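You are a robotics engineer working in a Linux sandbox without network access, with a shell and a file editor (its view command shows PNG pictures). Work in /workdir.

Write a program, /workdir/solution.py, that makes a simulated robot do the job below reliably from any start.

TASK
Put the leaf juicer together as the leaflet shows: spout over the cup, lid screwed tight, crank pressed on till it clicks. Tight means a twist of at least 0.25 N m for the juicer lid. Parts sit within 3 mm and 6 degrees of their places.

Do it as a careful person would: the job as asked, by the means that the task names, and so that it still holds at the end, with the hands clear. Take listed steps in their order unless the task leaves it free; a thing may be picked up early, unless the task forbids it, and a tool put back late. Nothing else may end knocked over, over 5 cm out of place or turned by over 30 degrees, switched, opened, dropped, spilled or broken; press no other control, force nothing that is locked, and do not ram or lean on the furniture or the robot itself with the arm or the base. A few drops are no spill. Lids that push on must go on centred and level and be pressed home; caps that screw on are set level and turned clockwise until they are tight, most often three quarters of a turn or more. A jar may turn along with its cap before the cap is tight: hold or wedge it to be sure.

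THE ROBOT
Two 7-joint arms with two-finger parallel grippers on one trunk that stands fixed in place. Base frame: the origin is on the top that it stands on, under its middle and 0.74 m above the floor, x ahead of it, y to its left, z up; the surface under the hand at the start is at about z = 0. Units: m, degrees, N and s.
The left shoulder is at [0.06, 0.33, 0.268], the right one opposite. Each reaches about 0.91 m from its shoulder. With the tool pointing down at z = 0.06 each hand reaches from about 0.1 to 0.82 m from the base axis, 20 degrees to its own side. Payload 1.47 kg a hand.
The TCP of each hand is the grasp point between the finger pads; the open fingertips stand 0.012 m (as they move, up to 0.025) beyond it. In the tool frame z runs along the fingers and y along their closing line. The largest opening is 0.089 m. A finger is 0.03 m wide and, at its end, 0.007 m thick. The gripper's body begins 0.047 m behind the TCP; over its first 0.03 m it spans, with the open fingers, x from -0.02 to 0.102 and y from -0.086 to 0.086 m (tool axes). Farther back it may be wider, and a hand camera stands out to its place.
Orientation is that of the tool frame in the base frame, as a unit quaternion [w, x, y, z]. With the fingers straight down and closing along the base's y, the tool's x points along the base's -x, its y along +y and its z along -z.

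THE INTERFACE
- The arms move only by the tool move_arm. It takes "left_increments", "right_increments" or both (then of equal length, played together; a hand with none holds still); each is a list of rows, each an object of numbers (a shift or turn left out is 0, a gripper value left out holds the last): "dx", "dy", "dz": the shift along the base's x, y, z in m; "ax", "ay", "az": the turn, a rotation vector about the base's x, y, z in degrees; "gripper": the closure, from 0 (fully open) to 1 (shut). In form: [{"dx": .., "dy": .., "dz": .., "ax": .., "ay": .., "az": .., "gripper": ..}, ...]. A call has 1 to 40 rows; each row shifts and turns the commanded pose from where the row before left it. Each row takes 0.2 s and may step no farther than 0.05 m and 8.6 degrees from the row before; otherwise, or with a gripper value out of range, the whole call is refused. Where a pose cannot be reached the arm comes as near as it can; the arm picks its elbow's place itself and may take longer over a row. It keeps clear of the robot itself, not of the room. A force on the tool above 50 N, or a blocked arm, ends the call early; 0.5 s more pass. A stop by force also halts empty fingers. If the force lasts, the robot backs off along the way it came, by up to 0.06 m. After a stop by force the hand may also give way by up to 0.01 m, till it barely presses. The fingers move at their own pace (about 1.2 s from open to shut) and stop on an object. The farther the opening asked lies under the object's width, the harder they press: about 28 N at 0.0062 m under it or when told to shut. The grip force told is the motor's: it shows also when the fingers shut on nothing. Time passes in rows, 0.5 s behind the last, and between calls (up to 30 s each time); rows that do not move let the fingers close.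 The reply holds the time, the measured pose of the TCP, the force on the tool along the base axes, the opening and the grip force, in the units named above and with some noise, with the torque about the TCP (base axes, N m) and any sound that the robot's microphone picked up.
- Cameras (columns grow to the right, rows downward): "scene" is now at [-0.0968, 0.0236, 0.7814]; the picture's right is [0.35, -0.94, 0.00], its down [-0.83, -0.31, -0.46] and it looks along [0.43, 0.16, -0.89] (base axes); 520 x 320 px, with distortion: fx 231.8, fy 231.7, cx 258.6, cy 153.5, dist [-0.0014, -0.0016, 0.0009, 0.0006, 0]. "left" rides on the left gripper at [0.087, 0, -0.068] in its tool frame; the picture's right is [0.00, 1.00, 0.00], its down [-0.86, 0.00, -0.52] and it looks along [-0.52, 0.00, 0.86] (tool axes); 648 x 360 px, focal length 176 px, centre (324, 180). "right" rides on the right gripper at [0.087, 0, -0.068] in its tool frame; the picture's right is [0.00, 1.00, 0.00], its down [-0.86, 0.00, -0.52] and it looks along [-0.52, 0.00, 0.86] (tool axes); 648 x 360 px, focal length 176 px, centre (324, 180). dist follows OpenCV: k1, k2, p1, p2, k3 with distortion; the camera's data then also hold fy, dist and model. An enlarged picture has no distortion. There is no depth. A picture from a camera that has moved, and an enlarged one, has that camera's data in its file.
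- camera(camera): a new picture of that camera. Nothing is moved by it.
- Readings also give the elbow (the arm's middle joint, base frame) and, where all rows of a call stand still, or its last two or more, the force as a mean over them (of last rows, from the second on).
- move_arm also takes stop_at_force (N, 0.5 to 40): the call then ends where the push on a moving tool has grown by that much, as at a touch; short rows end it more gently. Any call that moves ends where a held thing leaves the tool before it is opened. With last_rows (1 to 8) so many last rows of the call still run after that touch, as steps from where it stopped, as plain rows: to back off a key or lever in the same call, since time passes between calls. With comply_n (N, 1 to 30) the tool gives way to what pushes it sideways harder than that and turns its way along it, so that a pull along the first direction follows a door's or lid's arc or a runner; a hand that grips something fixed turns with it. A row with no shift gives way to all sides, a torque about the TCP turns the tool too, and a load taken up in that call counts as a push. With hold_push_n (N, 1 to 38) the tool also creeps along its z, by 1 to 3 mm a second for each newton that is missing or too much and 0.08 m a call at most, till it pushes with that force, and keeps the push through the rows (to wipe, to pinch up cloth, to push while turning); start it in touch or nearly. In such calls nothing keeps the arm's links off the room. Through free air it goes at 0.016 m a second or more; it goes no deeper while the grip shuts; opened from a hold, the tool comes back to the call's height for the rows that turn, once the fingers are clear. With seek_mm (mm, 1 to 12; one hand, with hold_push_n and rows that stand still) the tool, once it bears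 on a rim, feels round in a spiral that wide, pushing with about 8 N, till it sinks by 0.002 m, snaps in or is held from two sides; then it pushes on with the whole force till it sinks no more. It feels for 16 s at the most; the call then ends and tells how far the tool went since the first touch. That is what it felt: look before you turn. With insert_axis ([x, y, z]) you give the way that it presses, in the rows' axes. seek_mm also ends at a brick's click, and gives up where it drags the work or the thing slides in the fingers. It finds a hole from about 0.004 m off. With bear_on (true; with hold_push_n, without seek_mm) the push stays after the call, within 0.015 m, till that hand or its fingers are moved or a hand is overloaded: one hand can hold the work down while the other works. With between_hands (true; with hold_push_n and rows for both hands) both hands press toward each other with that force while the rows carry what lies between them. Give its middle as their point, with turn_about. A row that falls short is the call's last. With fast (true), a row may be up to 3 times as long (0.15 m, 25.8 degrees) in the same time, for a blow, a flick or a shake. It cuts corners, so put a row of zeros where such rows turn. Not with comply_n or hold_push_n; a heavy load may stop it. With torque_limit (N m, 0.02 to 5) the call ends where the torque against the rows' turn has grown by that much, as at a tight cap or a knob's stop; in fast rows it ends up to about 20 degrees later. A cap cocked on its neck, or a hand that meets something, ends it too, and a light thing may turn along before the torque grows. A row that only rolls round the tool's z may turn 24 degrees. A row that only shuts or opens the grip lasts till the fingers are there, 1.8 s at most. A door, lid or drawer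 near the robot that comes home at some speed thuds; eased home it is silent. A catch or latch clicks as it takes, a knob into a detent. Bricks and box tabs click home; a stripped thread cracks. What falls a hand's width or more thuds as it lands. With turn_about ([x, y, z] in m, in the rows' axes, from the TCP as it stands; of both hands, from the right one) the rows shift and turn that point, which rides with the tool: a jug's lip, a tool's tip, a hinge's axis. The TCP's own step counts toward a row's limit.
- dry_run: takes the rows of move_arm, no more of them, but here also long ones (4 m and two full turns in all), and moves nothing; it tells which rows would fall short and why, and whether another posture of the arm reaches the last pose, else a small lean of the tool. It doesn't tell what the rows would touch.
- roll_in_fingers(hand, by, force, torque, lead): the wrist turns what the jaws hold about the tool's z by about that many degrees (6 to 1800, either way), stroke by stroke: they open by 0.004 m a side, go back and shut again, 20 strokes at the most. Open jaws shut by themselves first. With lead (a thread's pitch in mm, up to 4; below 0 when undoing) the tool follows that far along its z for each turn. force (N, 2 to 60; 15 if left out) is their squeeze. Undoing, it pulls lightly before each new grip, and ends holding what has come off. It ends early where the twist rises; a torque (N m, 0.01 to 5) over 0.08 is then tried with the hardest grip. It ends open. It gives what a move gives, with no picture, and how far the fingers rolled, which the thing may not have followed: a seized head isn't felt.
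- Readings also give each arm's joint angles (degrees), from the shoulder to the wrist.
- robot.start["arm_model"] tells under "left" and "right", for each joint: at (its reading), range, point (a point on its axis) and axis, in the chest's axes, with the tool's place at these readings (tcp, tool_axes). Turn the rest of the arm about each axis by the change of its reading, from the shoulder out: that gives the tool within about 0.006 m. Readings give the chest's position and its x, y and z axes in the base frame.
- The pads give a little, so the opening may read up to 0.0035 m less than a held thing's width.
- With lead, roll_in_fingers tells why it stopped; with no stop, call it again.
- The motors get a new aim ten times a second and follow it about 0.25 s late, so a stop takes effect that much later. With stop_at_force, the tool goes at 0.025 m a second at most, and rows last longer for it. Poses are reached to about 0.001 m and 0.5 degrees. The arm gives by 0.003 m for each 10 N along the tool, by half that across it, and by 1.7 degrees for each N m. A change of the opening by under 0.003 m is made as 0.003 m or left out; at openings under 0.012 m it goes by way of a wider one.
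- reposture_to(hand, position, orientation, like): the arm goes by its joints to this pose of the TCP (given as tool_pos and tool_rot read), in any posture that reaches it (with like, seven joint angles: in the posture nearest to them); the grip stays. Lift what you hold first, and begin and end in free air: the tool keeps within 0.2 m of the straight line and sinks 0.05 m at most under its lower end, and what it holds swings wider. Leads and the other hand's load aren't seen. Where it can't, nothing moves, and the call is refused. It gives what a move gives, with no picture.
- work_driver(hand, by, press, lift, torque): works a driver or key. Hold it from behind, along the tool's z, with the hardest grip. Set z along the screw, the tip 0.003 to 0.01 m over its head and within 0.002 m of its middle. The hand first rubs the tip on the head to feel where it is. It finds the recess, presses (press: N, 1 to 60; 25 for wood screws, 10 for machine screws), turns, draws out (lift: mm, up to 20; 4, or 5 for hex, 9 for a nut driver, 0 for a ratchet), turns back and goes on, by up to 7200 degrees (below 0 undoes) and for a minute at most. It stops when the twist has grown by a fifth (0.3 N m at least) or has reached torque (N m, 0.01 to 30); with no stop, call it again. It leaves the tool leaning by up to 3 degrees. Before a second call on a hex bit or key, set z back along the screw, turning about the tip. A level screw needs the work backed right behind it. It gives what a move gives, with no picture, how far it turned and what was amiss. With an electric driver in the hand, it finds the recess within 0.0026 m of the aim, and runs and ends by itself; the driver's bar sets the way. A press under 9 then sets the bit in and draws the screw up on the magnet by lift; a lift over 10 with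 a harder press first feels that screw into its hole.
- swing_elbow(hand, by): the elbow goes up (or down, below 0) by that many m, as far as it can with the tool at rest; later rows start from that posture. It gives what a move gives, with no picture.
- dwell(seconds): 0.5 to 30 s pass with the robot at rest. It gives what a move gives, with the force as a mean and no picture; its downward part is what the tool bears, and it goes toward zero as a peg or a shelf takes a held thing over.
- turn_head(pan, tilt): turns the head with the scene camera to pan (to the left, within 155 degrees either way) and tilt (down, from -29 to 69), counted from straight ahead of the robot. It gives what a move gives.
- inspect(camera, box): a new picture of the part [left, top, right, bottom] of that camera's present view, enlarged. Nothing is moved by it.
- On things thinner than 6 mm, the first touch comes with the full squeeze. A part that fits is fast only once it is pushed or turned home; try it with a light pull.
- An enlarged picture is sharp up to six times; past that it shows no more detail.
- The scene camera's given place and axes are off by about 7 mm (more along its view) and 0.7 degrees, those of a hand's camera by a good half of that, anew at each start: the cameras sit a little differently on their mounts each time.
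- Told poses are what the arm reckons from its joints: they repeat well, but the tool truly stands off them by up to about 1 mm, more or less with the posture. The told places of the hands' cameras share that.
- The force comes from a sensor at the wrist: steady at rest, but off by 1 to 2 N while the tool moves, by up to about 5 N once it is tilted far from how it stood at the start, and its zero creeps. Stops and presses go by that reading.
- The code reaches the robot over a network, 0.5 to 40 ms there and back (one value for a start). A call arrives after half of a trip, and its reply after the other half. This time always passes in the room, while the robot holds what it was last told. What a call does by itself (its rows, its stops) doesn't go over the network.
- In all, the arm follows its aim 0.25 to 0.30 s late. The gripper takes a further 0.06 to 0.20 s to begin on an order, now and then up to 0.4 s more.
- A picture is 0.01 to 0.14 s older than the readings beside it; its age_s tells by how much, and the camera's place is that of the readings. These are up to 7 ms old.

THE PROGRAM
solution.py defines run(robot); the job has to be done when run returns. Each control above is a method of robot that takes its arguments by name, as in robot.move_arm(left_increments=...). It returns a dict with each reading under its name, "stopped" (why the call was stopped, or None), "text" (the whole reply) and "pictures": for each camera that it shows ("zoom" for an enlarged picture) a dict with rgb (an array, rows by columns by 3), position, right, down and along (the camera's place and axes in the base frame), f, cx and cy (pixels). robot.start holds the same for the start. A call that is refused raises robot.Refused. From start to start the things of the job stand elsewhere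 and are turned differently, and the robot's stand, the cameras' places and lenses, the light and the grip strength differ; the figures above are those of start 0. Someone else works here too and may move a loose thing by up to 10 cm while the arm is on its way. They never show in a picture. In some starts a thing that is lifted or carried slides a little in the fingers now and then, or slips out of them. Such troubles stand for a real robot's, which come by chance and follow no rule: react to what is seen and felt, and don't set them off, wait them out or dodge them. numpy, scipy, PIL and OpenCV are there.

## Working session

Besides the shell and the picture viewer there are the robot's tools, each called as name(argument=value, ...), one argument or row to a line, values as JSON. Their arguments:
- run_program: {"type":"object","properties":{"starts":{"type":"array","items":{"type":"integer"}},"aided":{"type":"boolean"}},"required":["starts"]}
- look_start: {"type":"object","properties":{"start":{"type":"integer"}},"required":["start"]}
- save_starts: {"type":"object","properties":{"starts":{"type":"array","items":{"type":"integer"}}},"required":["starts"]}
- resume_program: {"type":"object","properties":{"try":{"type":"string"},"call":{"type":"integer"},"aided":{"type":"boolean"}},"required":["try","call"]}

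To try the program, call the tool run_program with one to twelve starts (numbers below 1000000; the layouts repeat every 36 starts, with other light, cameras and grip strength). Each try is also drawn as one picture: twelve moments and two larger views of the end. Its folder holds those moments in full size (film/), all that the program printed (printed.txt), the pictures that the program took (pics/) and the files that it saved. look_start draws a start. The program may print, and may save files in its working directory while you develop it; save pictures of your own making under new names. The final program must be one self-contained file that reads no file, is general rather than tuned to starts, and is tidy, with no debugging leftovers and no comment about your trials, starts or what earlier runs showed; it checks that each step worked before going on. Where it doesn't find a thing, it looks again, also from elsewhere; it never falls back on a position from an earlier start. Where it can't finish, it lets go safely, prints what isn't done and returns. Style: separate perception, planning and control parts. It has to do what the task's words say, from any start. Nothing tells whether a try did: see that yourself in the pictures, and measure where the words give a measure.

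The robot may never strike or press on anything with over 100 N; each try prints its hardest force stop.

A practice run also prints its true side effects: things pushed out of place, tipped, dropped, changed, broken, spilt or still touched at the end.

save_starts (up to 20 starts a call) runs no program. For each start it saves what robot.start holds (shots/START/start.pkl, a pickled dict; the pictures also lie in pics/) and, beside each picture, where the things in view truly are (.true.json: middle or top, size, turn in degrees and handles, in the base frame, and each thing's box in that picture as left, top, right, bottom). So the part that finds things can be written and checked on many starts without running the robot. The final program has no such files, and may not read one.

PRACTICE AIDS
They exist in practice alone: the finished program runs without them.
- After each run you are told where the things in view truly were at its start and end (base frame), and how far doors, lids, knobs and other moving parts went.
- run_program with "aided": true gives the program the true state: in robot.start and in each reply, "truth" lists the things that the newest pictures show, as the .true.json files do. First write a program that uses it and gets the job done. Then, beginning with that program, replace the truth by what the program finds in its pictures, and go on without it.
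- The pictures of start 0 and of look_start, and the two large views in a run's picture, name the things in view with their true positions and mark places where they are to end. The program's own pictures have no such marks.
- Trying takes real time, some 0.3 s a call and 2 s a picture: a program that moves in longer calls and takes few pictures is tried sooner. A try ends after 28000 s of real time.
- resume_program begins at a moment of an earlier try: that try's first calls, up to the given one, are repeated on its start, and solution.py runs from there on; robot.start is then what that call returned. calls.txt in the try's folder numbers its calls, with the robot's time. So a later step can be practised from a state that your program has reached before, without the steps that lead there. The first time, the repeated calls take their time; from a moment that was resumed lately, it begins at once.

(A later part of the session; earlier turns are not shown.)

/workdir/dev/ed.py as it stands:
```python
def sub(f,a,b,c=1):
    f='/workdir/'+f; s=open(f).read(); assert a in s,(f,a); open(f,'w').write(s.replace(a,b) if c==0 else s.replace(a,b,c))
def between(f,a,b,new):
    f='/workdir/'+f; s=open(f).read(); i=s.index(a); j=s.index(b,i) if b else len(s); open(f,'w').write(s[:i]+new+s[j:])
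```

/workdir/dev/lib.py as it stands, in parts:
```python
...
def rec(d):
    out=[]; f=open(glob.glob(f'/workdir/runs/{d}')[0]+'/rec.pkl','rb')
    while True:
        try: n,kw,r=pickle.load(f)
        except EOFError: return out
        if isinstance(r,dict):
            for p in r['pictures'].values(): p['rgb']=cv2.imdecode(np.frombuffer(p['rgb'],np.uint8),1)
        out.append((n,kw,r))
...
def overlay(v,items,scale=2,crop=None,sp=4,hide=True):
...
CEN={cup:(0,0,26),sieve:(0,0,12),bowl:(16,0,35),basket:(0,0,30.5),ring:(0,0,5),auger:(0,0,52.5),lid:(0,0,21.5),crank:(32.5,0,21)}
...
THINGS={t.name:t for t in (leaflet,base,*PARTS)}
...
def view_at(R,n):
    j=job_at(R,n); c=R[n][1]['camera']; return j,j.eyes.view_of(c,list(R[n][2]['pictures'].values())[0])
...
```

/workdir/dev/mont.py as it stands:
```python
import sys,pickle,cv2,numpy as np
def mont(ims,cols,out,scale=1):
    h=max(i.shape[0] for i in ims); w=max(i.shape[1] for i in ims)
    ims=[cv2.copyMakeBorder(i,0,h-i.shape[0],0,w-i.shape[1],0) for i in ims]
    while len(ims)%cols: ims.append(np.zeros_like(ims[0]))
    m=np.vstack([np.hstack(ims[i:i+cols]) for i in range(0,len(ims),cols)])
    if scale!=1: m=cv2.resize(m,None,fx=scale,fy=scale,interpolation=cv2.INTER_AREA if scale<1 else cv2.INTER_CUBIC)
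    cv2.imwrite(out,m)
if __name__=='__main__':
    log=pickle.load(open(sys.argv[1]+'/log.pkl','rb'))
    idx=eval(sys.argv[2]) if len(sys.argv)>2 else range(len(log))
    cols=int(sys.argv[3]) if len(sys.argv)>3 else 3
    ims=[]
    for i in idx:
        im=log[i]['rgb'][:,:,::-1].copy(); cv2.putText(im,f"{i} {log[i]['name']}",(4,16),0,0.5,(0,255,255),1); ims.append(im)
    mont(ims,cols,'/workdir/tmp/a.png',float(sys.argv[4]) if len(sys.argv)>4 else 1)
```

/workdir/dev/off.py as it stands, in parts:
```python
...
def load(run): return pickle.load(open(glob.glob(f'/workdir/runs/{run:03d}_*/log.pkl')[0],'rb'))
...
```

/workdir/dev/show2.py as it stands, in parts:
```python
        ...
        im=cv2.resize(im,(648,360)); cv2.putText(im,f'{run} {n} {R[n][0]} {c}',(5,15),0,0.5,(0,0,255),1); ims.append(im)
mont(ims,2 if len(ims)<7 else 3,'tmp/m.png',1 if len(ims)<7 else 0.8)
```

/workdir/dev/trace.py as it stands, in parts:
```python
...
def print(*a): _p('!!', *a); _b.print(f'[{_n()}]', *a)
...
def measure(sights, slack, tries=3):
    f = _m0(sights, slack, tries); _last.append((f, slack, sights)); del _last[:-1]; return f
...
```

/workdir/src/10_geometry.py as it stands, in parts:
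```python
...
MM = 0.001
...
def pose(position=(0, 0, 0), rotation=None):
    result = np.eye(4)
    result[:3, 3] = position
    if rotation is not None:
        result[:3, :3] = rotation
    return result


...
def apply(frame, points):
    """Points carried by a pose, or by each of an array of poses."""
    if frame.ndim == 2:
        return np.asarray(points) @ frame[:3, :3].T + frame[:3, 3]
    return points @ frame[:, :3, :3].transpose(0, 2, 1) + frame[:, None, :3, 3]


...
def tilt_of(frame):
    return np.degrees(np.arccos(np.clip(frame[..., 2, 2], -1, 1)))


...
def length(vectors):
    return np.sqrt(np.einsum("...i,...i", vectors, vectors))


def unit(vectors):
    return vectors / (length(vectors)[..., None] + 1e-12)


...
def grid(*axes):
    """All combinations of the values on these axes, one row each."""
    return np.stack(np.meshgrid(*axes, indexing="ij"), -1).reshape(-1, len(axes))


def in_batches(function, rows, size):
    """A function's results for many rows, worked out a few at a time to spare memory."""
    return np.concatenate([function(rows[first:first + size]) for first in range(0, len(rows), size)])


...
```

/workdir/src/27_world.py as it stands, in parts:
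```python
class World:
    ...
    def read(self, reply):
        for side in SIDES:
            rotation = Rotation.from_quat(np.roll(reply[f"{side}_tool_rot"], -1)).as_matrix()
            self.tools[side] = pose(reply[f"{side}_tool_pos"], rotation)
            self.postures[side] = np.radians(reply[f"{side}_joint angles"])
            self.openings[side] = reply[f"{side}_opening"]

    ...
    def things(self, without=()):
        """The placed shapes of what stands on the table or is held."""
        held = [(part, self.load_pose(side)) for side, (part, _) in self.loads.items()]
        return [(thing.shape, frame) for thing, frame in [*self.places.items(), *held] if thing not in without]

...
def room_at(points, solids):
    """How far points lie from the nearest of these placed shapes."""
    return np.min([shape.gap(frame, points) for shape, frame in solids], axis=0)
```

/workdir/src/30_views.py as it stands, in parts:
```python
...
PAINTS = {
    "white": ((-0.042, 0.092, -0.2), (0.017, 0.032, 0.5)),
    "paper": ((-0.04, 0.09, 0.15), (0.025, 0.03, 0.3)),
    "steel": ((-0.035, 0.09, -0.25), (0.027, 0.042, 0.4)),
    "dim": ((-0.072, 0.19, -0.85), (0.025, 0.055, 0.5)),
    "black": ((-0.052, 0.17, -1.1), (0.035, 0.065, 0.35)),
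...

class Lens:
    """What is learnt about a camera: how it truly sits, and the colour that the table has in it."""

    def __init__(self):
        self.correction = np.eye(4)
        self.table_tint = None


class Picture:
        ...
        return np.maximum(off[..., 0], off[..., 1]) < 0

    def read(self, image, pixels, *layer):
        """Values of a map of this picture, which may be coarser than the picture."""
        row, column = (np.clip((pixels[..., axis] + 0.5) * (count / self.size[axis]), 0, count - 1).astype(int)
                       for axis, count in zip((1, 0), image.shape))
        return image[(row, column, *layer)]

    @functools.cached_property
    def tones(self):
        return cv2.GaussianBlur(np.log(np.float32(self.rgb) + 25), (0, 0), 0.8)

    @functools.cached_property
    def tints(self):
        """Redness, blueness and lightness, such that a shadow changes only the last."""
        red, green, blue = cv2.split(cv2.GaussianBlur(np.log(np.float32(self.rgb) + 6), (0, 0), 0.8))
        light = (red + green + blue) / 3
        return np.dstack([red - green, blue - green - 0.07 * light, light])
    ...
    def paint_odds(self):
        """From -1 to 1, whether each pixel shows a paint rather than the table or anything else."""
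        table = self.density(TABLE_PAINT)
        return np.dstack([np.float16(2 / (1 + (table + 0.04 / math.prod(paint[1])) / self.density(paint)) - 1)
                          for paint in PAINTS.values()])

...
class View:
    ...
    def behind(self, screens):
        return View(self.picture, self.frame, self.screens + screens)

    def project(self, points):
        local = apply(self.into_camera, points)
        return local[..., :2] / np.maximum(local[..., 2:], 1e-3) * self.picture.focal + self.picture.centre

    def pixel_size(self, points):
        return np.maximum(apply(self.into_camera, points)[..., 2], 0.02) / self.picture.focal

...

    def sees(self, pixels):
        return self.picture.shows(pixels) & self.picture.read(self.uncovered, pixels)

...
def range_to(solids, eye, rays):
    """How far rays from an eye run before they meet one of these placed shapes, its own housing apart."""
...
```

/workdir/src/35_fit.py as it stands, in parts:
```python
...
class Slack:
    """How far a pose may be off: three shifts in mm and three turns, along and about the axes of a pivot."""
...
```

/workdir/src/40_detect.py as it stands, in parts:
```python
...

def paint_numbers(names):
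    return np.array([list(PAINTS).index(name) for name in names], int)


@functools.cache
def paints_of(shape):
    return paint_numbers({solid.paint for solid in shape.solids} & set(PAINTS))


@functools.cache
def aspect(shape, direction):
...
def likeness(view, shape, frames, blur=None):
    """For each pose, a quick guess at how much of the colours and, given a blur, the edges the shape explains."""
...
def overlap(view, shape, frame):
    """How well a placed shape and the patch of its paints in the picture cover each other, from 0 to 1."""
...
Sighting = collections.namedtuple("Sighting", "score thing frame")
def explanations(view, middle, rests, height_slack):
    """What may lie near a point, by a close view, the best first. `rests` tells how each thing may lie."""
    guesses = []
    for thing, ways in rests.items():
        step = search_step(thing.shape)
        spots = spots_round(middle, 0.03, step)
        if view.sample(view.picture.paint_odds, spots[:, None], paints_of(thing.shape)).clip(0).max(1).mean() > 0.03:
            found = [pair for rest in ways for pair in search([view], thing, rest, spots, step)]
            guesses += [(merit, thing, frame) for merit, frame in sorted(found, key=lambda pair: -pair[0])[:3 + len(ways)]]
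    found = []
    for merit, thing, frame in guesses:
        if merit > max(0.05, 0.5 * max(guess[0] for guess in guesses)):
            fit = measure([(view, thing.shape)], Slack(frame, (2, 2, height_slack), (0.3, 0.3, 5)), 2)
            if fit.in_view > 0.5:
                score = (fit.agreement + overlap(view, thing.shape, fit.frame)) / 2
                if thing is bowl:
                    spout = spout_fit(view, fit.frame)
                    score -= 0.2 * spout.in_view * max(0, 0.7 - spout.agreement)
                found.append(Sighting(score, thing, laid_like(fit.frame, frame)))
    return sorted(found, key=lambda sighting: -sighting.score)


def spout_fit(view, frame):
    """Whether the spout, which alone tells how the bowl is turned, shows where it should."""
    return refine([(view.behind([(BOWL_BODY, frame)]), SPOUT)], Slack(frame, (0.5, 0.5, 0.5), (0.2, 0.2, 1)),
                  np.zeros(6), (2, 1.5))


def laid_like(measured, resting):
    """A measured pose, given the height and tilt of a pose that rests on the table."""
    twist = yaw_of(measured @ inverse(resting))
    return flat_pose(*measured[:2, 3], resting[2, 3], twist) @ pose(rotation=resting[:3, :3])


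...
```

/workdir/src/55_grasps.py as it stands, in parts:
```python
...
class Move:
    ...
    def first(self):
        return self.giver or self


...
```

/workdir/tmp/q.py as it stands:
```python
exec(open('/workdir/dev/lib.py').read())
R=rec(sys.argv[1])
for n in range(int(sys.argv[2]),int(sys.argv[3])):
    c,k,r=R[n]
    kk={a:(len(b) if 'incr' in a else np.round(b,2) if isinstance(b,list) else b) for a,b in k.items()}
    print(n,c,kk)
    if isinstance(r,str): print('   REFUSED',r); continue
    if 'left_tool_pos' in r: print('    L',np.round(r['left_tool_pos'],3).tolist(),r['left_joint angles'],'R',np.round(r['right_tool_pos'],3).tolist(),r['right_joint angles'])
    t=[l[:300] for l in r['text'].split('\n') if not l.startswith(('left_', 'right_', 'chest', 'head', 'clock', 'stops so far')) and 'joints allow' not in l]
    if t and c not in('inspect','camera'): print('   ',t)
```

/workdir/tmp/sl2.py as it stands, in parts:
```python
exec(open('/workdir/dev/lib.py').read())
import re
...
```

run_program(
  starts=[2,4,7,9,12,15,20,24],
  aided=true,
)

```text
start 2: the program ran to its end; ended at 404 s after 326 calls; force stops 0; side effects: none; picture: runs/029_start2/film.png
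truly, at the start (base frame, m): juice cup middle [0.27, -0.4, 0.026], turned 47.0 degrees; foam sieve middle [0.495, -0.309, 0.012], turned 113.0 degrees; spouted bowl middle [0.234, -0.106, 0.035], turned 149.0 degrees; strainer basket middle [0.089, -0.2, 0.031], turned 90.0 degrees; seal ring middle [0.274, -0.016, 0.005], turned 148.0 degrees; juicer auger middle [0.407, -0.138, 0.053], turned -139.0 degrees; juicer lid middle [0.464, -0.498, 0.022], turned 40.0 degrees; juicer crank middle [0.577, -0.552, 0.011], turned 105.0 degrees; juicer leaflet middle [0.594, -0.036, 0.133], turned -55.0 degrees
truly, at the end (base frame, m): juice cup middle [0.339, -0.285, 0.038], turned 77.0 degrees; foam sieve middle [0.339, -0.286, 0.062], turned 87.0 degrees; spouted bowl middle [0.304, -0.25, 0.113], turned -45.0 degrees; strainer basket middle [0.292, -0.238, 0.127], turned 117.0 degrees; seal ring middle [0.293, -0.238, 0.153], turned 165.0 degrees; juicer auger middle [0.251, -0.419, 0.018], turned -173.0 degrees; juicer lid middle [0.216, -0.467, 0.03], turned -146.0 degrees; juicer crank middle [0.146, -0.468, 0.011], turned 43.0 degrees; juicer leaflet middle [0.594, -0.036, 0.133], turned -55.0 degrees
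[86] Trouble: the sieve slipped out of the fingers.
[326] cpu 39.0

start 4: the program ran to its end; ended at 316 s after 245 calls; force stops 0; side effects: juicer auger is still touched; picture: runs/029_start4/film.png
truly, at the start (base frame, m): juice cup middle [0.641, -0.305, 0.026], turned -85.0 degrees; foam sieve middle [0.435, -0.543, 0.012], turned -51.0 degrees; spouted bowl middle [0.386, -0.112, 0.035], turned -61.0 degrees; strainer basket middle [0.263, 0.009, 0.031], turned 113.0 degrees; seal ring middle [0.017, 0.145, 0.005], turned 0.0 degrees; juicer auger middle [0.092, 0.021, 0.053], turned -64.0 degrees; juicer lid middle [0.496, -0.152, 0.022], turned 63.0 degrees; juicer crank middle [0.445, -0.368, 0.011], turned 44.0 degrees; juicer leaflet middle [0.59, 0.022, 0.133], turned -48.0 degrees
truly, at the end (base frame, m): foam sieve middle [0.339, -0.283, 0.062], turned -6.0 degrees; spouted bowl middle [0.427, -0.407, 0.021], turned -139.0 degrees; strainer basket middle [0.231, -0.037, 0.031], turned 111.0 degrees; seal ring middle [0.301, -0.04, 0.005], turned 38.0 degrees; juicer auger middle [-0.091, 0.742, 0.313], turned 166.0 degrees; juicer lid middle [0.001, 0.228, 0.03], turned 109.0 degrees; juicer crank middle [0.246, -0.13, 0.011], turned 175.0 degrees; juicer leaflet middle [0.59, 0.022, 0.133], turned -48.0 degrees
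[206] the left hand didn't get where it should
[232] the seal ring slipped out of the fingers
[243] the basket isn't under the hand
[245] cpu 37.4

start 7: the program ran to its end; ended at 461 s after 377 calls; force stops 0; side effects: none; picture: runs/029_start7/film.png
truly, at the start (base frame, m): juice cup middle [0.334, -0.466, 0.026], turned 103.0 degrees; foam sieve middle [0.47, -0.239, 0.012], turned 48.0 degrees; spouted bowl middle [0.15, -0.197, 0.035], turned -68.0 degrees; strainer basket middle [0.242, -0.033, 0.031], turned -53.0 degrees; seal ring middle [0.135, 0.126, 0.005], turned -60.0 degrees; juicer auger middle [0.348, -0.1, 0.053], turned -80.0 degrees; juicer lid middle [0.685, -0.558, 0.022], turned -150.0 degrees; juicer crank middle [0.547, -0.467, 0.011], turned 92.0 degrees; juicer leaflet middle [0.616, -0.039, 0.133], turned -28.0 degrees
truly, at the end (base frame, m): juice cup middle [0.338, -0.285, 0.038], turned -113.0 degrees; foam sieve middle [0.339, -0.285, 0.062], turned 64.0 degrees; spouted bowl middle [0.304, -0.249, 0.113], turned -43.0 degrees; strainer basket middle [0.293, -0.239, 0.127], turned -100.0 degrees; seal ring middle [0.292, -0.238, 0.153], turned -116.0 degrees; juicer auger middle [0.383, -0.18, 0.018], turned 138.0 degrees; juicer lid middle [0.295, -0.356, 0.016], turned -4.0 degrees; juicer crank middle [0.392, 0.091, 0.011], turned 171.0 degrees; juicer leaflet middle [0.616, -0.039, 0.133], turned -28.0 degrees
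[54] Trouble: the cup slipped out of the fingers.
[190] Trouble: the basket slipped out of the fingers.
[247] Trouble: the seal ring slipped out of the fingers.
[377] cpu 43.6

start 9: the program ran to its end; ended at 360 s after 281 calls; force stops 0; side effects: none; picture: runs/029_start9/film.png
truly, at the start (base frame, m): juice cup middle [0.71, -0.446, 0.026], turned -78.0 degrees; foam sieve middle [0.528, -0.509, 0.012], turned 172.0 degrees; spouted bowl middle [0.437, -0.199, 0.035], turned 157.0 degrees; strainer basket middle [0.228, 0.027, 0.031], turned -25.0 degrees; seal ring middle [0.041, -0.128, 0.005], turned 27.0 degrees; juicer auger middle [0.155, -0.052, 0.053], turned -155.0 degrees; juicer lid middle [0.541, -0.336, 0.022], turned -70.0 degrees; juicer crank middle [0.401, -0.433, 0.011], turned 174.0 degrees; juicer leaflet middle [0.561, -0.034, 0.133], turned -49.0 degrees
truly, at the end (base frame, m): juice cup middle [0.338, -0.285, 0.038], turned -108.0 degrees; foam sieve middle [0.339, -0.285, 0.062], turned -157.0 degrees; spouted bowl middle [0.304, -0.25, 0.113], turned -45.0 degrees; strainer basket middle [0.292, -0.239, 0.127], turned -25.0 degrees; seal ring middle [0.292, -0.238, 0.153], turned 87.0 degrees; juicer auger middle [0.573, -0.343, 0.052], turned -166.0 degrees; juicer lid middle [0.54, -0.335, 0.022], turned -70.0 degrees; juicer crank middle [0.384, -0.189, 0.011], turned -124.0 degrees; juicer leaflet middle [0.561, -0.034, 0.133], turned -49.0 degrees
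[280] the lid isn't where it was
[281] cpu 33.0

start 12: the program crashed; ended at 330 s after 272 calls; force stops 0; side effects: none; picture: runs/029_start12/film.png
truly, at the start (base frame, m): juice cup middle [0.146, -0.01, 0.026], turned 73.0 degrees; foam sieve middle [0.256, 0.019, 0.012], turned 1.0 degrees; spouted bowl middle [0.626, 0.339, 0.035], turned -35.0 degrees; strainer basket middle [0.46, 0.442, 0.031], turned -103.0 degrees; seal ring middle [0.508, 0.273, 0.005], turned -5.0 degrees; juicer auger middle [0.336, 0.374, 0.053], turned 96.0 degrees; juicer lid middle [0.233, 0.334, 0.022], turned -98.0 degrees; juicer crank middle [0.402, 0.197, 0.011], turned -141.0 degrees; juicer leaflet middle [0.508, -0.044, 0.133], turned -138.0 degrees
truly, at the end (base frame, m): juice cup middle [0.282, 0.228, 0.038], turned 106.0 degrees; foam sieve middle [0.256, 0.019, 0.012], turned 1.0 degrees; spouted bowl middle [0.626, 0.339, 0.035], turned -35.0 degrees; strainer basket middle [0.46, 0.442, 0.031], turned -103.0 degrees; seal ring middle [0.508, 0.273, 0.005], turned -5.0 degrees; juicer auger middle [0.336, 0.374, 0.053], turned 96.0 degrees; juicer lid middle [0.233, 0.334, 0.022], turned -98.0 degrees; juicer crank middle [0.402, 0.197, 0.011], turned -141.0 degrees; juicer leaflet middle [0.508, -0.044, 0.133], turned -138.0 degrees
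[62] Trouble: the cup slipped out of the fingers.
[91] Trouble: the cup isn't where it was.
[110] Trouble: the cup isn't where it was.
[140] Trouble: the cup wasn't found.
[168] Trouble: the cup wasn't found.
[194] Trouble: the cup wasn't found.
[215] Trouble: the cup isn't where it was.
[242] Trouble: the cup wasn't found.
[272] Trouble: the cup wasn't found.
Traceback (most recent call last):
  File "solution.py", line 2536, in run
    _job_run(_Rec(robot))
    ~~~~~~~~^^^^^^^^^^^^^
  File "solution.py", line 2547, in _main
    for part in PARTS[:k]: job.persist(job.add, part)
                           ~~~~~~~~~~~^^^^^^^^^^^^^^^
  File "solution.py", line 2387, in persist
    step(part)
    ~~~~^^^^^^
  File "solution.py", line 2326, in add
    raise Trouble(f"the {part.name} wasn't found")
<run_path>.Trouble: the cup wasn't found

start 15: the program ran to its end; ended at 345 s after 263 calls; force stops 0; side effects: none; picture: runs/029_start15/film.png
truly, at the start (base frame, m): juice cup middle [0.389, -0.15, 0.026], turned -25.0 degrees; foam sieve middle [0.353, -0.52, 0.012], turned -82.0 degrees; spouted bowl middle [0.273, 0.011, 0.035], turned -132.0 degrees; strainer basket middle [-0.072, -0.077, 0.031], turned -62.0 degrees; seal ring middle [0.157, -0.029, 0.005], turned 94.0 degrees; juicer auger middle [0.295, -0.074, 0.053], turned 2.0 degrees; juicer lid middle [0.645, -0.369, 0.022], turned 94.0 degrees; juicer crank middle [0.572, -0.271, 0.011], turned -178.0 degrees; juicer leaflet middle [0.636, -0.067, 0.133], turned -37.0 degrees
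truly, at the end (base frame, m): juice cup middle [0.196, -0.26, 0.026], turned 92.0 degrees; foam sieve middle [0.353, -0.52, 0.012], turned -82.0 degrees; spouted bowl middle [0.229, -0.375, 0.021], turned -55.0 degrees; strainer basket middle [0.659, -0.373, 0.057], turned -2.0 degrees; seal ring middle [0.65, -0.22, 0.026], turned 19.0 degrees; juicer auger middle [0.292, -0.317, 0.029], turned 96.0 degrees; juicer lid middle [0.651, -0.386, 0.022], turned 93.0 degrees; juicer crank middle [0.356, -0.366, 0.017], turned 78.0 degrees
[164] the seal ring slipped out of the fingers
[192] the right hand didn't get where it should
[194] the basket slipped out of the fingers
[219] the fingers didn't get round the lid
[263] cpu 53.8

start 20: the program ran to its end; ended at 431 s after 331 calls; force stops 0; side effects: none; picture: runs/029_start20/film.png
truly, at the start (base frame, m): juice cup middle [0.213, -0.062, 0.026], turned -45.0 degrees; foam sieve middle [0.116, 0.139, 0.012], turned 95.0 degrees; spouted bowl middle [0.336, 0.438, 0.035], turned 147.0 degrees; strainer basket middle [0.725, 0.551, 0.031], turned -12.0 degrees; seal ring middle [0.46, 0.324, 0.005], turned -80.0 degrees; juicer auger middle [0.544, 0.253, 0.053], turned -3.0 degrees; juicer lid middle [0.311, 0.029, 0.022], turned -69.0 degrees; juicer crank middle [0.373, 0.138, 0.011], turned -41.0 degrees; juicer leaflet middle [0.638, 0.087, 0.133], turned -138.0 degrees
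truly, at the end (base frame, m): juice cup middle [0.28, 0.226, 0.038], turned -59.0 degrees; foam sieve middle [0.245, 0.297, 0.012], turned -53.0 degrees; spouted bowl middle [0.43, 0.246, 0.024], turned 110.0 degrees; strainer basket middle [0.418, 0.369, 0.022], turned 6.0 degrees; seal ring middle [0.273, 0.229, 0.07], turned 40.0 degrees; juicer auger middle [0.168, 0.328, 0.018], turned -64.0 degrees; juicer lid middle [0.401, 0.155, 0.03], turned 129.0 degrees; juicer crank middle [0.254, 0.242, 0.038], turned -37.0 degrees; juicer leaflet middle [0.638, 0.087, 0.133], turned -138.0 degrees
[53] Trouble: the cup isn't under the hand.
[331] cpu 47.5

start 24: the program ran to its end; ended at 417 s after 312 calls; force stops 0; side effects: none; picture: runs/029_start24/film.png
truly, at the start (base frame, m): juice cup middle [0.28, -0.521, 0.026], turned -137.0 degrees; foam sieve middle [0.48, -0.487, 0.012], turned -48.0 degrees; spouted bowl middle [0.46, -0.319, 0.035], turned -146.0 degrees; strainer basket middle [0.164, -0.239, 0.031], turned -152.0 degrees; seal ring middle [0.408, -0.194, 0.005], turned 24.0 degrees; juicer auger middle [0.081, -0.053, 0.053], turned -14.0 degrees; juicer lid middle [0.377, -0.58, 0.022], turned 82.0 degrees; juicer crank middle [0.611, -0.4, 0.011], turned 142.0 degrees; juicer leaflet middle [0.595, -0.052, 0.133], turned -38.0 degrees
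truly, at the end (base frame, m): juice cup middle [0.338, -0.357, 0.038], turned -31.0 degrees; foam sieve middle [0.338, -0.357, 0.062], turned -31.0 degrees; spouted bowl middle [0.553, -0.167, 0.034], turned 18.0 degrees; strainer basket middle [0.185, -0.345, 0.022], turned 87.0 degrees; seal ring middle [0.006, -0.094, 0.005], turned 91.0 degrees; juicer auger middle [0.081, -0.053, 0.053], turned -14.0 degrees; juicer lid middle [0.181, -0.002, 0.022], turned -76.0 degrees; juicer crank middle [0.244, 0.014, 0.035], turned -149.0 degrees; juicer leaflet middle [0.595, -0.052, 0.133], turned -38.0 degrees
[185] the right hand didn't get where it should
[202] the fingers didn't close on the auger
[312] cpu 40.3
```

```bash
cd /workdir && dev/t 029_start12 45 70 200; python3 tmp/q.py 029_start12 58 63 | cut -c1-260; grep -h SAMPLE runs/029_*/trace.txt | wc -l; for s in 2 4 7 9 15 20 24; do grep SAMPLE runs/029_start$s/trace.txt | awk -v s=$s '{k=$3} k!=p{print s,$0} {p=k}'; done
```

```text
[49]   locate cup agr 0.60 v1.0 d [ 0.2 -0.2  0.9] [ 0.1 -0.   0. ] [146.8  -8.8   0.9] yaw 0 tilt 0.1
[55]   load cup agr 0.49 v1.0 d [ 0.4 -0.  -0.9] [ 0.2 -0.1 -0. ] [146.9  -8.8 154.3] yaw 0 tilt 0.2
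[56]   go left 1 [-10.  -7.   0. 103.   0.  84. 135.] off 1
[57]   go right 1 [69. 26.  0. 87. -0. 68. 24.] off 2
[59]   locate base agr 0.86 v1.0 d [3.7 3.  0.1] [ 0.1 -0.1  0.2] [328.4 275.6   0.1] yaw -135 tilt 0.1
[60]   load cup agr 0.50 v1.0 d [-0.3  0.   0.2] [-0.1 -0.3  0. ] [277.5 226.  153.3] yaw 30 tilt 0.2
[62]    reply move_arm {'stop_at_force': 4} ["right joints allow a turn about the tool's z of: [180.0, -230.0]", 'stopped in row 18 (right hand): the held thing left the tool; the commanded pose is no
[62] !! Trouble: the cup slipped out of the fingers.
[65]   go right 1 [ 70.  -7.   0. 103.  -0.  84.  65.] off 2
[66]   go left 1 [ 10. -34.   0. 126.   0.  88. 135.] off 1
[69] identify left cup [ 100.5 -532.7] -> ('crank', '[  43.4 -567.7   11. ] yaw 89 tilt 90.0') (cra 90 0.42) (cra 90 0.38) NO
[70]   go left 1 [ 10. -34.   0. 126.   0.  88.  -0.] off 0
58 dwell {'seconds': 0.5}
    L [0.494, 0.406, 0.36] [-10.7, -7.0, 0.8, 102.9, -0.1, 84.2, 135.3] R [0.277, 0.225, 0.204] [67.1, 25.5, 2.0, 87.0, -1.0, 67.4, 24.5]
59 inspect {'camera': 'right', 'box': array([176,  10, 479, 179])}
60 inspect {'camera': 'right', 'box': array([210, 162, 449, 295])}
61 move_arm {'right_increments': 1}
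    L [0.494, 0.406, 0.36] [-10.7, -7.0, 0.8, 102.9, -0.1, 84.2, 135.3] R [0.281, 0.228, 0.204] [66.9, 26.4, 1.9, 85.6, -1.0, 67.8, 24.2]
62 move_arm {'right_increments': 28, 'stop_at_force': 4}
    L [0.494, 0.406, 0.36] [-10.7, -7.0, 0.8, 102.9, -0.1, 84.2, 135.3] R [0.281, 0.228, 0.117] [66.5, 31.2, 2.3, 93.0, -1.5, 55.7, 24.6]
    ['stopped in row 18 (right hand): the held thing left the tool; the commanded pose is now the measured one']
47
2 [255] SAMPLE crank | [0.147, -0.468, 0.011] 90
2 [316] SAMPLE auger | [0.251, -0.419, 0.018] 90
7 [316] SAMPLE auger | [0.383, -0.18, 0.018] 90
7 [377] SAMPLE lid | [0.295, -0.356, 0.016] 157
9 [265] SAMPLE auger | [0.573, -0.343, 0.052] 34
15 [64] SAMPLE crank | [0.355, -0.363, 0.017] 95
15 [105] SAMPLE bowl | [0.23, -0.363, 0.021] 90
15 [143] SAMPLE auger | [0.293, -0.312, 0.03] 102
15 [254] SAMPLE cup | [0.196, -0.26, 0.026] 0
20 [178] SAMPLE basket | [0.423, 0.37, 0.022] 90
20 [216] SAMPLE sieve | [0.245, 0.297, 0.012] 0
20 [252] SAMPLE bowl | [0.428, 0.245, 0.024] 90
20 [289] SAMPLE seal ring | [0.275, 0.218, 0.077] 26
20 [327] SAMPLE lid | [0.401, 0.155, 0.03] 90
24 [155] SAMPLE bowl | [0.33, -0.355, 0.103] 23
24 [265] SAMPLE basket | [0.185, -0.345, 0.022] 90
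24 [302] SAMPLE crank | [0.244, 0.014, 0.035] 23
```

```bash
cd /workdir && cat > tmp/mksamples.py <<'E'
exec(open('/workdir/dev/lib.py').read())
import re
S=[]
for d in sorted(glob.glob('runs/029_*'))+sorted(glob.glob('runs/030_*')):
    R=rec(d[5:])
    for l in open(d+'/trace.txt'):
        m=re.match(r'\[(\d+)\] SAMPLE (.*) \| (\[.*\]) (\d+)',l)
        if m:
            n=int(m[1]); assert R[n][0]=='inspect' and R[n-1][0]=='camera'
            S.append((d[5:],n,m[2],np.array(eval(m[3])),int(m[4]),[R[0][:2]+({**R[0][2]},)]+R[n-2:n+1]))
pickle.dump(S,open('tmp/samples.pkl','wb')); print(len(S))
ims=[]; last=None
for run,n,name,c,t,R in S:
    if (run,name)==last: continue
    last=(run,name); im=np.ascontiguousarray(list(R[3][2]['pictures'].values())[0]['rgb'][:,:,::-1]); cv2.putText(im,f'{run} {n} {name} {t}',(5,25),0,0.9,(0,0,255),2); ims.append(im)
mont(ims,4,'tmp/m.png',0.5)
E
python3 tmp/mksamples.py
```

```text
47
```

View /workdir/tmp/m.png

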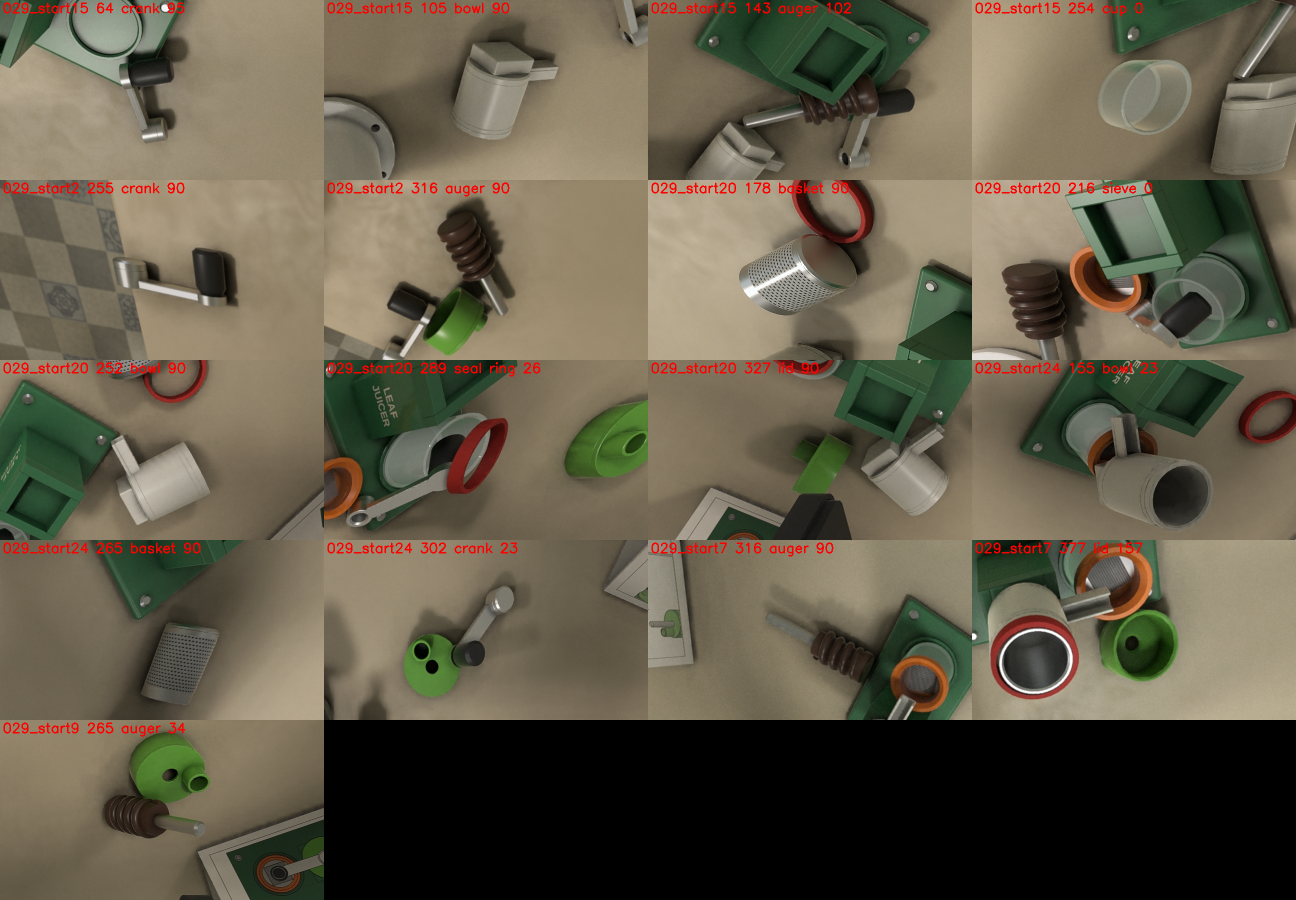

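```bash
cd /workdir && cat > tmp/e1.py <<'E'
exec(open('dev/ed.py').read())
between('src/30_views.py','''    @functools.cached_property
    def uncovered(self):''','''    def sees(self, pixels):''','''    def free_of(self, screens):
        """A coarse map of where none of these screens covers the picture."""
        columns, rows = self.picture.size // 3
        pixels = (grid(range(rows), range(columns))[:, ::-1] + 0.5) * self.picture.size / (columns, rows) - 0.5
        rays = unit(np.c_[(pixels - self.picture.centre) / self.picture.focal, np.ones(len(pixels))])
        free = np.isinf(in_batches(lambda some: range_to(screens, self.eye, some), rays @ self.frame[:3, :3].T, 5000))
        return cv2.erode(free.reshape(rows, columns).astype(np.uint8), np.ones((3, 3))) > 0

    @functools.cached_property
    def uncovered(self):
        return self.free_of(self.screens)

''')
sub('src/30_views.py','''    def project(self, points):''','''    def among(self, things):
        """As `behind`, but where a thing doesn't show in its own paints, something else may lie before it."""
        view = self.behind(things)
        view.uncovered = self.uncovered.copy()
        for shape, frame in things:
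            odds = np.float32(self.picture.paint_odds[..., paints_of(shape)]).max(2)
            view.uncovered &= self.free_of([(shape, frame)]) | (cv2.resize(odds, view.uncovered.shape[::-1]) < -0.5)
        return view

    def project(self, points):''')
f='src/40_detect.py'
between(f,'''def paint_numbers(names):''','''@functools.cache
def aspect(''','')
sub('src/30_views.py','''class Lens:''','''def paint_numbers(names):
    return np.array([list(PAINTS).index(name) for name in names], int)


@functools.cache
def paints_of(shape):
    return paint_numbers({solid.paint for solid in shape.solids} & set(PAINTS))


class Lens:''')
between(f,'''            if fit.in_view > 0.5:
                score =''','''def spout_fit(''','''            found.append(Sighting(rating(view, thing, fit), thing, laid_like(fit.frame, frame)))
    return sorted(found, key=lambda sighting: -sighting.score)


def rating(view, thing, fit):
    """How well a measured pose explains both the edges and the colours of a picture, up to 1."""
    if fit.in_view < 0.5:
        return 0.0
    score = (fit.agreement + overlap(view, thing.shape, fit.frame)) / 2
    if thing is bowl:
        spout = spout_fit(view, fit.frame)
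        score -= 0.2 * spout.in_view * max(0, 0.7 - spout.agreement)
    return score


def tumbled(view, thing, middle):
    """Sightings of a thing that may lean or perch anyhow along the line of sight to a point, the best first."""
    shape, found = thing.shape, []
    for frame in bred_poses(view, thing, middle):
        for reach in (5, 2):
            fit = measure([(view, shape)], Slack(frame, [reach] * 3, [reach] * 3, pose(apply(frame, shape.middle))), 1)
            frame = fit.frame
        skin = apply(frame, shape.skin)
        if skin[:, 2].min() > -4 * MM and room_at(skin, view.screens).min() < 8 * MM:
            found.append(Sighting(rating(view, thing, fit), thing, frame))
    return sorted(found, key=lambda sighting: -sighting.score)


def bred_poses(view, thing, middle, count=5000):
    """A few unlike poses that are left when the best of many random ones are varied less and less."""
    dice, shape = np.random.default_rng(0), thing.shape
    line = view.eye + np.linspace(0.4, 2, 400)[:, None] * (middle - view.eye)
    line = line[(line[:, 2] > 0) & (np.minimum(line[:, 2], room_at(line, view.screens)) < shape.radius)]
    centres = dice.choice(np.vstack([middle, line]), count) + dice.normal(size=(count, 3)) * 0.25 * shape.radius
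    spins = Rotation.from_quat(dice.normal(size=(count, 4)))
    for spread, kept in ((1, 200), (0.7, 100), (0.5, 60), (0.3, 40), (0.2, 20), (0.1, 7)):
        frames = np.tile(np.eye(4), (len(centres), 1, 1))
        frames[:, :3, :3], frames[:, :3, 3] = spins.as_matrix(), centres - spins.apply(shape.middle)
        blur = min(8, round(0.15 * spread * shape.radius / view.pixel_size(middle)) + 1)
        merits = in_batches(lambda some: likeness(view, shape, some, blur), frames, 2500)
        merits += 20 * np.minimum(apply(frames, shape.skin[::3])[..., 2].min(1) + 3 * MM, 0)
        order = np.argsort(-merits)
        axes = frames[order, :3, 2:3] if thing.plain else frames[order, :3, ::2]
        best = order[np.sort(np.unique(np.rint(2 * axes), axis=0, return_index=True)[1])[:kept]]
        parents, scatter = np.resize(best, count // 2), spread * (np.arange(count // 2) >= len(best))[:, None]
        nudges = dice.normal(size=(3, len(parents), 3)) * scatter
        centres = centres[parents] + shape.radius * (0.12 * nudges[0] + 0.4 * nudges[1, :, :1] * unit(middle - view.eye))
        spins = Rotation.from_rotvec(0.3 * nudges[2]) * spins[parents]
    return frames[best]


''')
E
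python3 tmp/e1.py; cat > tmp/tumb.py <<'E'
exec(open('/workdir/dev/lib.py').read())
S=pickle.load(open('tmp/samples.pkl','rb'))
def err(th,F,c,t): return length(apply(F,np.array(CEN[th])*MM)-c)*1000, tilt_of(F)-t
ims=[]
for i in eval(sys.argv[1]):
    run,n,name,c,t,R=S[i]; th=THINGS[name]; j,v=view_at(R,3); w=j.world
    ray=v.frame[:3,:3]@np.r_[((v.picture.size-1)/2-v.picture.centre)/v.picture.focal,1]
    seed=v.eye+ray*(min(c[2],0.03 if i%2 else 1)-v.eye[2])/ray[2]
    t0=time.time(); ex=explanations(v.behind(w.things()),seed,{th:th.rest_poses},0.7); t1=time.time()
    va=v.among(w.things()); tu=tumbled(va,th,seed); t2=time.time()
    f=lambda s:'%.2f e%.0f/%.0f'%(s.score,*err(th,s.frame,c,t))
    print(i,run[4:],name,t,'z%.0f'%(c[2]*1000),'| rest',f(ex[0]) if ex else None,'| free',*[f(s) for s in tu[:3]],'%.1f %.1fs'%(t1-t0,t2-t1),flush=True)
    if len(sys.argv)>2:
        im=overlay(va,[(th.shape,tu[0].frame)] if tu else [],1); cv2.putText(im,f'{i}',(5,25),0,0.9,(0,0,255),2); ims.append(im)
if ims: mont(ims,3,'tmp/m.png',0.66)
E
(python3 tmp/tumb.py "range(0,24)" > tmp/t1.txt 2>&1 & python3 tmp/tumb.py "range(24,47)" > tmp/t2.txt 2>&1; wait); cat tmp/t1.txt tmp/t2.txt
```

```text
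0 start15 crank 95 z17 | rest 0.48 e9/-5 | free 0.53 e43/17 0.52 e3/0 0.50 e5/15 0.5 2.1s
1 start15 crank 95 z17 | rest 0.53 e9/-5 | free 0.66 e4/1 0.66 e2/1 0.59 e4/-0 0.5 1.9s
2 start15 crank 95 z17 | rest 0.51 e8/-5 | free 0.68 e3/2 0.68 e1/2 0.68 e2/2 0.4 1.8s
3 start15 bowl 90 z21 | rest 0.81 e1/-0 | free 1.0 2.2s
4 start15 bowl 90 z21 | rest 0.80 e1/-0 | free 0.7 2.1s
5 start15 bowl 90 z21 | rest 0.69 e1/-0 | free 0.8 2.0s
6 start15 auger 102 z30 | rest 0.00 e23/-12 | free 0.58 e4/2 0.58 e3/2 0.57 e7/5 0.4 1.8s
7 start15 auger 102 z30 | rest 0.43 e16/-12 | free 0.60 e9/6 0.58 e6/-3 0.46 e33/58 0.3 1.7s
8 start15 cup 0 z26 | rest 0.70 e2/0 | free 0.69 e4/2 0.68 e3/179 0.5 2.3s
9 start15 cup 0 z26 | rest 0.61 e1/0 | free 0.60 e4/180 0.4 2.0s
10 start15 cup 0 z26 | rest 0.72 e1/0 | free 0.5 2.1s
11 start2 crank 90 z11 | rest 0.49 e3/-0 | free 0.4 1.8s
12 start2 crank 90 z11 | rest 0.56 e1/-0 | free 0.4 1.8s
13 start2 crank 90 z11 | rest 0.76 e0/-0 | free 0.4 1.7s
14 start2 auger 90 z18 | rest 0.65 e1/-0 | free 0.3 1.6s
15 start2 auger 90 z18 | rest 0.77 e1/-0 | free 0.3 1.8s
16 start2 auger 90 z18 | rest 0.66 e2/-0 | free 0.2 1.5s
17 start20 basket 90 z22 | rest 0.63 e2/-0 | free 0.58 e10/1 0.3 2.3s
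18 start20 basket 90 z22 | rest 0.80 e1/-0 | free 0.80 e2/0 0.72 e7/0 0.5 2.0s
19 start20 basket 90 z22 | rest 0.71 e1/-0 | free 0.72 e2/0 0.71 e2/0 0.59 e6/1 0.4 1.9s
20 start20 sieve 0 z12 | rest 0.77 e1/0 | free 0.70 e4/1 0.70 e5/1 0.49 e17/71 0.5 2.4s
21 start20 sieve 0 z12 | rest 0.79 e1/0 | free 0.71 e2/1 0.49 e5/25 0.48 e42/63 0.5 2.1s
22 start20 sieve 0 z12 | rest 0.72 e2/0 | free 0.69 e2/0 0.69 e2/0 0.69 e2/0 0.5 2.1s
23 start20 bowl 90 z24 | rest 0.86 e3/-0 | free 0.90 e1/1 0.90 e1/1 0.90 e1/1 0.8 1.9s
24 start20 bowl 90 z24 | rest 0.66 e3/-0 | free 0.76 e2/0 0.75 e3/0 0.75 e2/0 1.0 2.4s
25 start20 bowl 90 z24 | rest 0.62 e4/-0 | free 0.80 e2/1 0.80 e2/1 0.80 e2/1 1.5 2.3s
26 start20 seal ring 26 z77 | rest None | free 0.79 e13/128 0.72 e31/-1 0.71 e4/86 0.1 1.9s
27 start20 seal ring 26 z77 | rest 0.45 e88/-26 | free 0.81 e3/128 0.70 e30/-1 0.63 e7/72 0.3 1.6s
28 start20 seal ring 26 z77 | rest None | free 0.84 e3/127 0.80 e6/-0 0.69 e39/132 0.1 1.6s
29 start20 lid 90 z30 | rest 0.66 e17/-0 | free 0.6 1.8s
30 start20 lid 90 z30 | rest 0.74 e1/-0 | free 0.5 1.7s
31 start24 bowl 23 z103 | rest None | free 0.62 e37/0 0.62 e36/2 0.60 e40/0 0.1 2.4s
32 start24 bowl 23 z103 | rest None | free 0.70 e9/7 0.67 e7/4 0.58 e74/5 0.1 2.3s
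33 start24 bowl 23 z103 | rest None | free 0.54 e30/-4 0.51 e53/2 0.48 e24/-1 0.1 2.4s
34 start24 basket 90 z22 | rest 0.82 e3/-0 | free 0.5 2.4s
35 start24 basket 90 z22 | rest 0.73 e3/-0 | free 0.4 2.1s
36 start24 basket 90 z22 | rest 0.77 e3/-0 | free 0.5 2.2s
37 start24 crank 23 z35 | rest 0.63 e14/-23 | free 0.79 e3/-0 0.79 e2/-0 0.79 e2/-0 0.7 2.2s
38 start24 crank 23 z35 | rest 0.51 e14/-23 | free 0.78 e2/-0 0.77 e3/-1 0.77 e4/-1 0.5 2.0s
39 start24 crank 23 z35 | rest 0.56 e16/-23 | free 0.74 e2/-1 0.74 e5/-1 0.74 e2/-0 0.5 1.9s
40 start7 auger 90 z18 | rest 0.76 e1/-0 | free 0.77 e4/0 0.66 e11/-14 0.65 e9/-9 0.3 1.9s
41 start7 auger 90 z18 | rest 0.73 e2/-0 | free 0.68 e6/1 0.64 e3/9 0.59 e4/12 0.3 1.7s
42 start7 auger 90 z18 | rest 0.61 e48/-0 | free 0.78 e2/0 0.78 e2/0 0.78 e2/0 0.4 1.8s
43 start7 lid 157 z16 | rest 0.70 e1/0 | free 0.73 e4/0 0.73 e4/0 0.72 e4/0 0.8 2.1s
44 start9 auger 34 z52 | rest 0.51 e40/56 | free 0.82 e4/1 0.80 e1/0 0.75 e8/-0 0.3 1.5s
45 start9 auger 34 z52 | rest 0.42 e36/56 | free 0.83 e11/0 0.76 e16/0 0.70 e11/110 0.2 1.4s
46 start9 auger 34 z52 | rest 0.51 e36/56 | free 0.84 e4/0 0.84 e4/0 0.83 e4/1 0.2 1.5s
```

```bash
cd /workdir; ls; wc -l src/*.py; cat dev/build.sh; ls runs 2>/dev/null | tail -5; ls
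```

```text
backup
dev
pics
runs
shots
solution.py
src
start0
tmp
   324 src/10_geometry.py
   105 src/20_models.py
   107 src/22_things.py
    78 src/25_arm.py
    85 src/27_world.py
   210 src/30_views.py
    68 src/35_fit.py
   227 src/40_detect.py
   146 src/45_eyes.py
   241 src/50_routes.py
   293 src/55_grasps.py
   142 src/60_control.py
   486 src/70_job.py
  2512 total
#!/bin/sh
# build.sh [final|drop|askew]
cd /workdir
case "$1" in
 final) cat src/*.py > solution.py;;
 "") cat src/*.py dev/trace.py dev/rec.py > solution.py;;
 *) cat src/*.py dev/trace.py dev/rec.py dev/$1.py > solution.py;;
esac
python3 -c "import ast;ast.parse(open('/workdir/solution.py').read())"; wc -l solution.py
029_start20
029_start24
029_start4
029_start7
029_start9
backup
dev
pics
runs
shots
solution.py
src
start0
tmp
```

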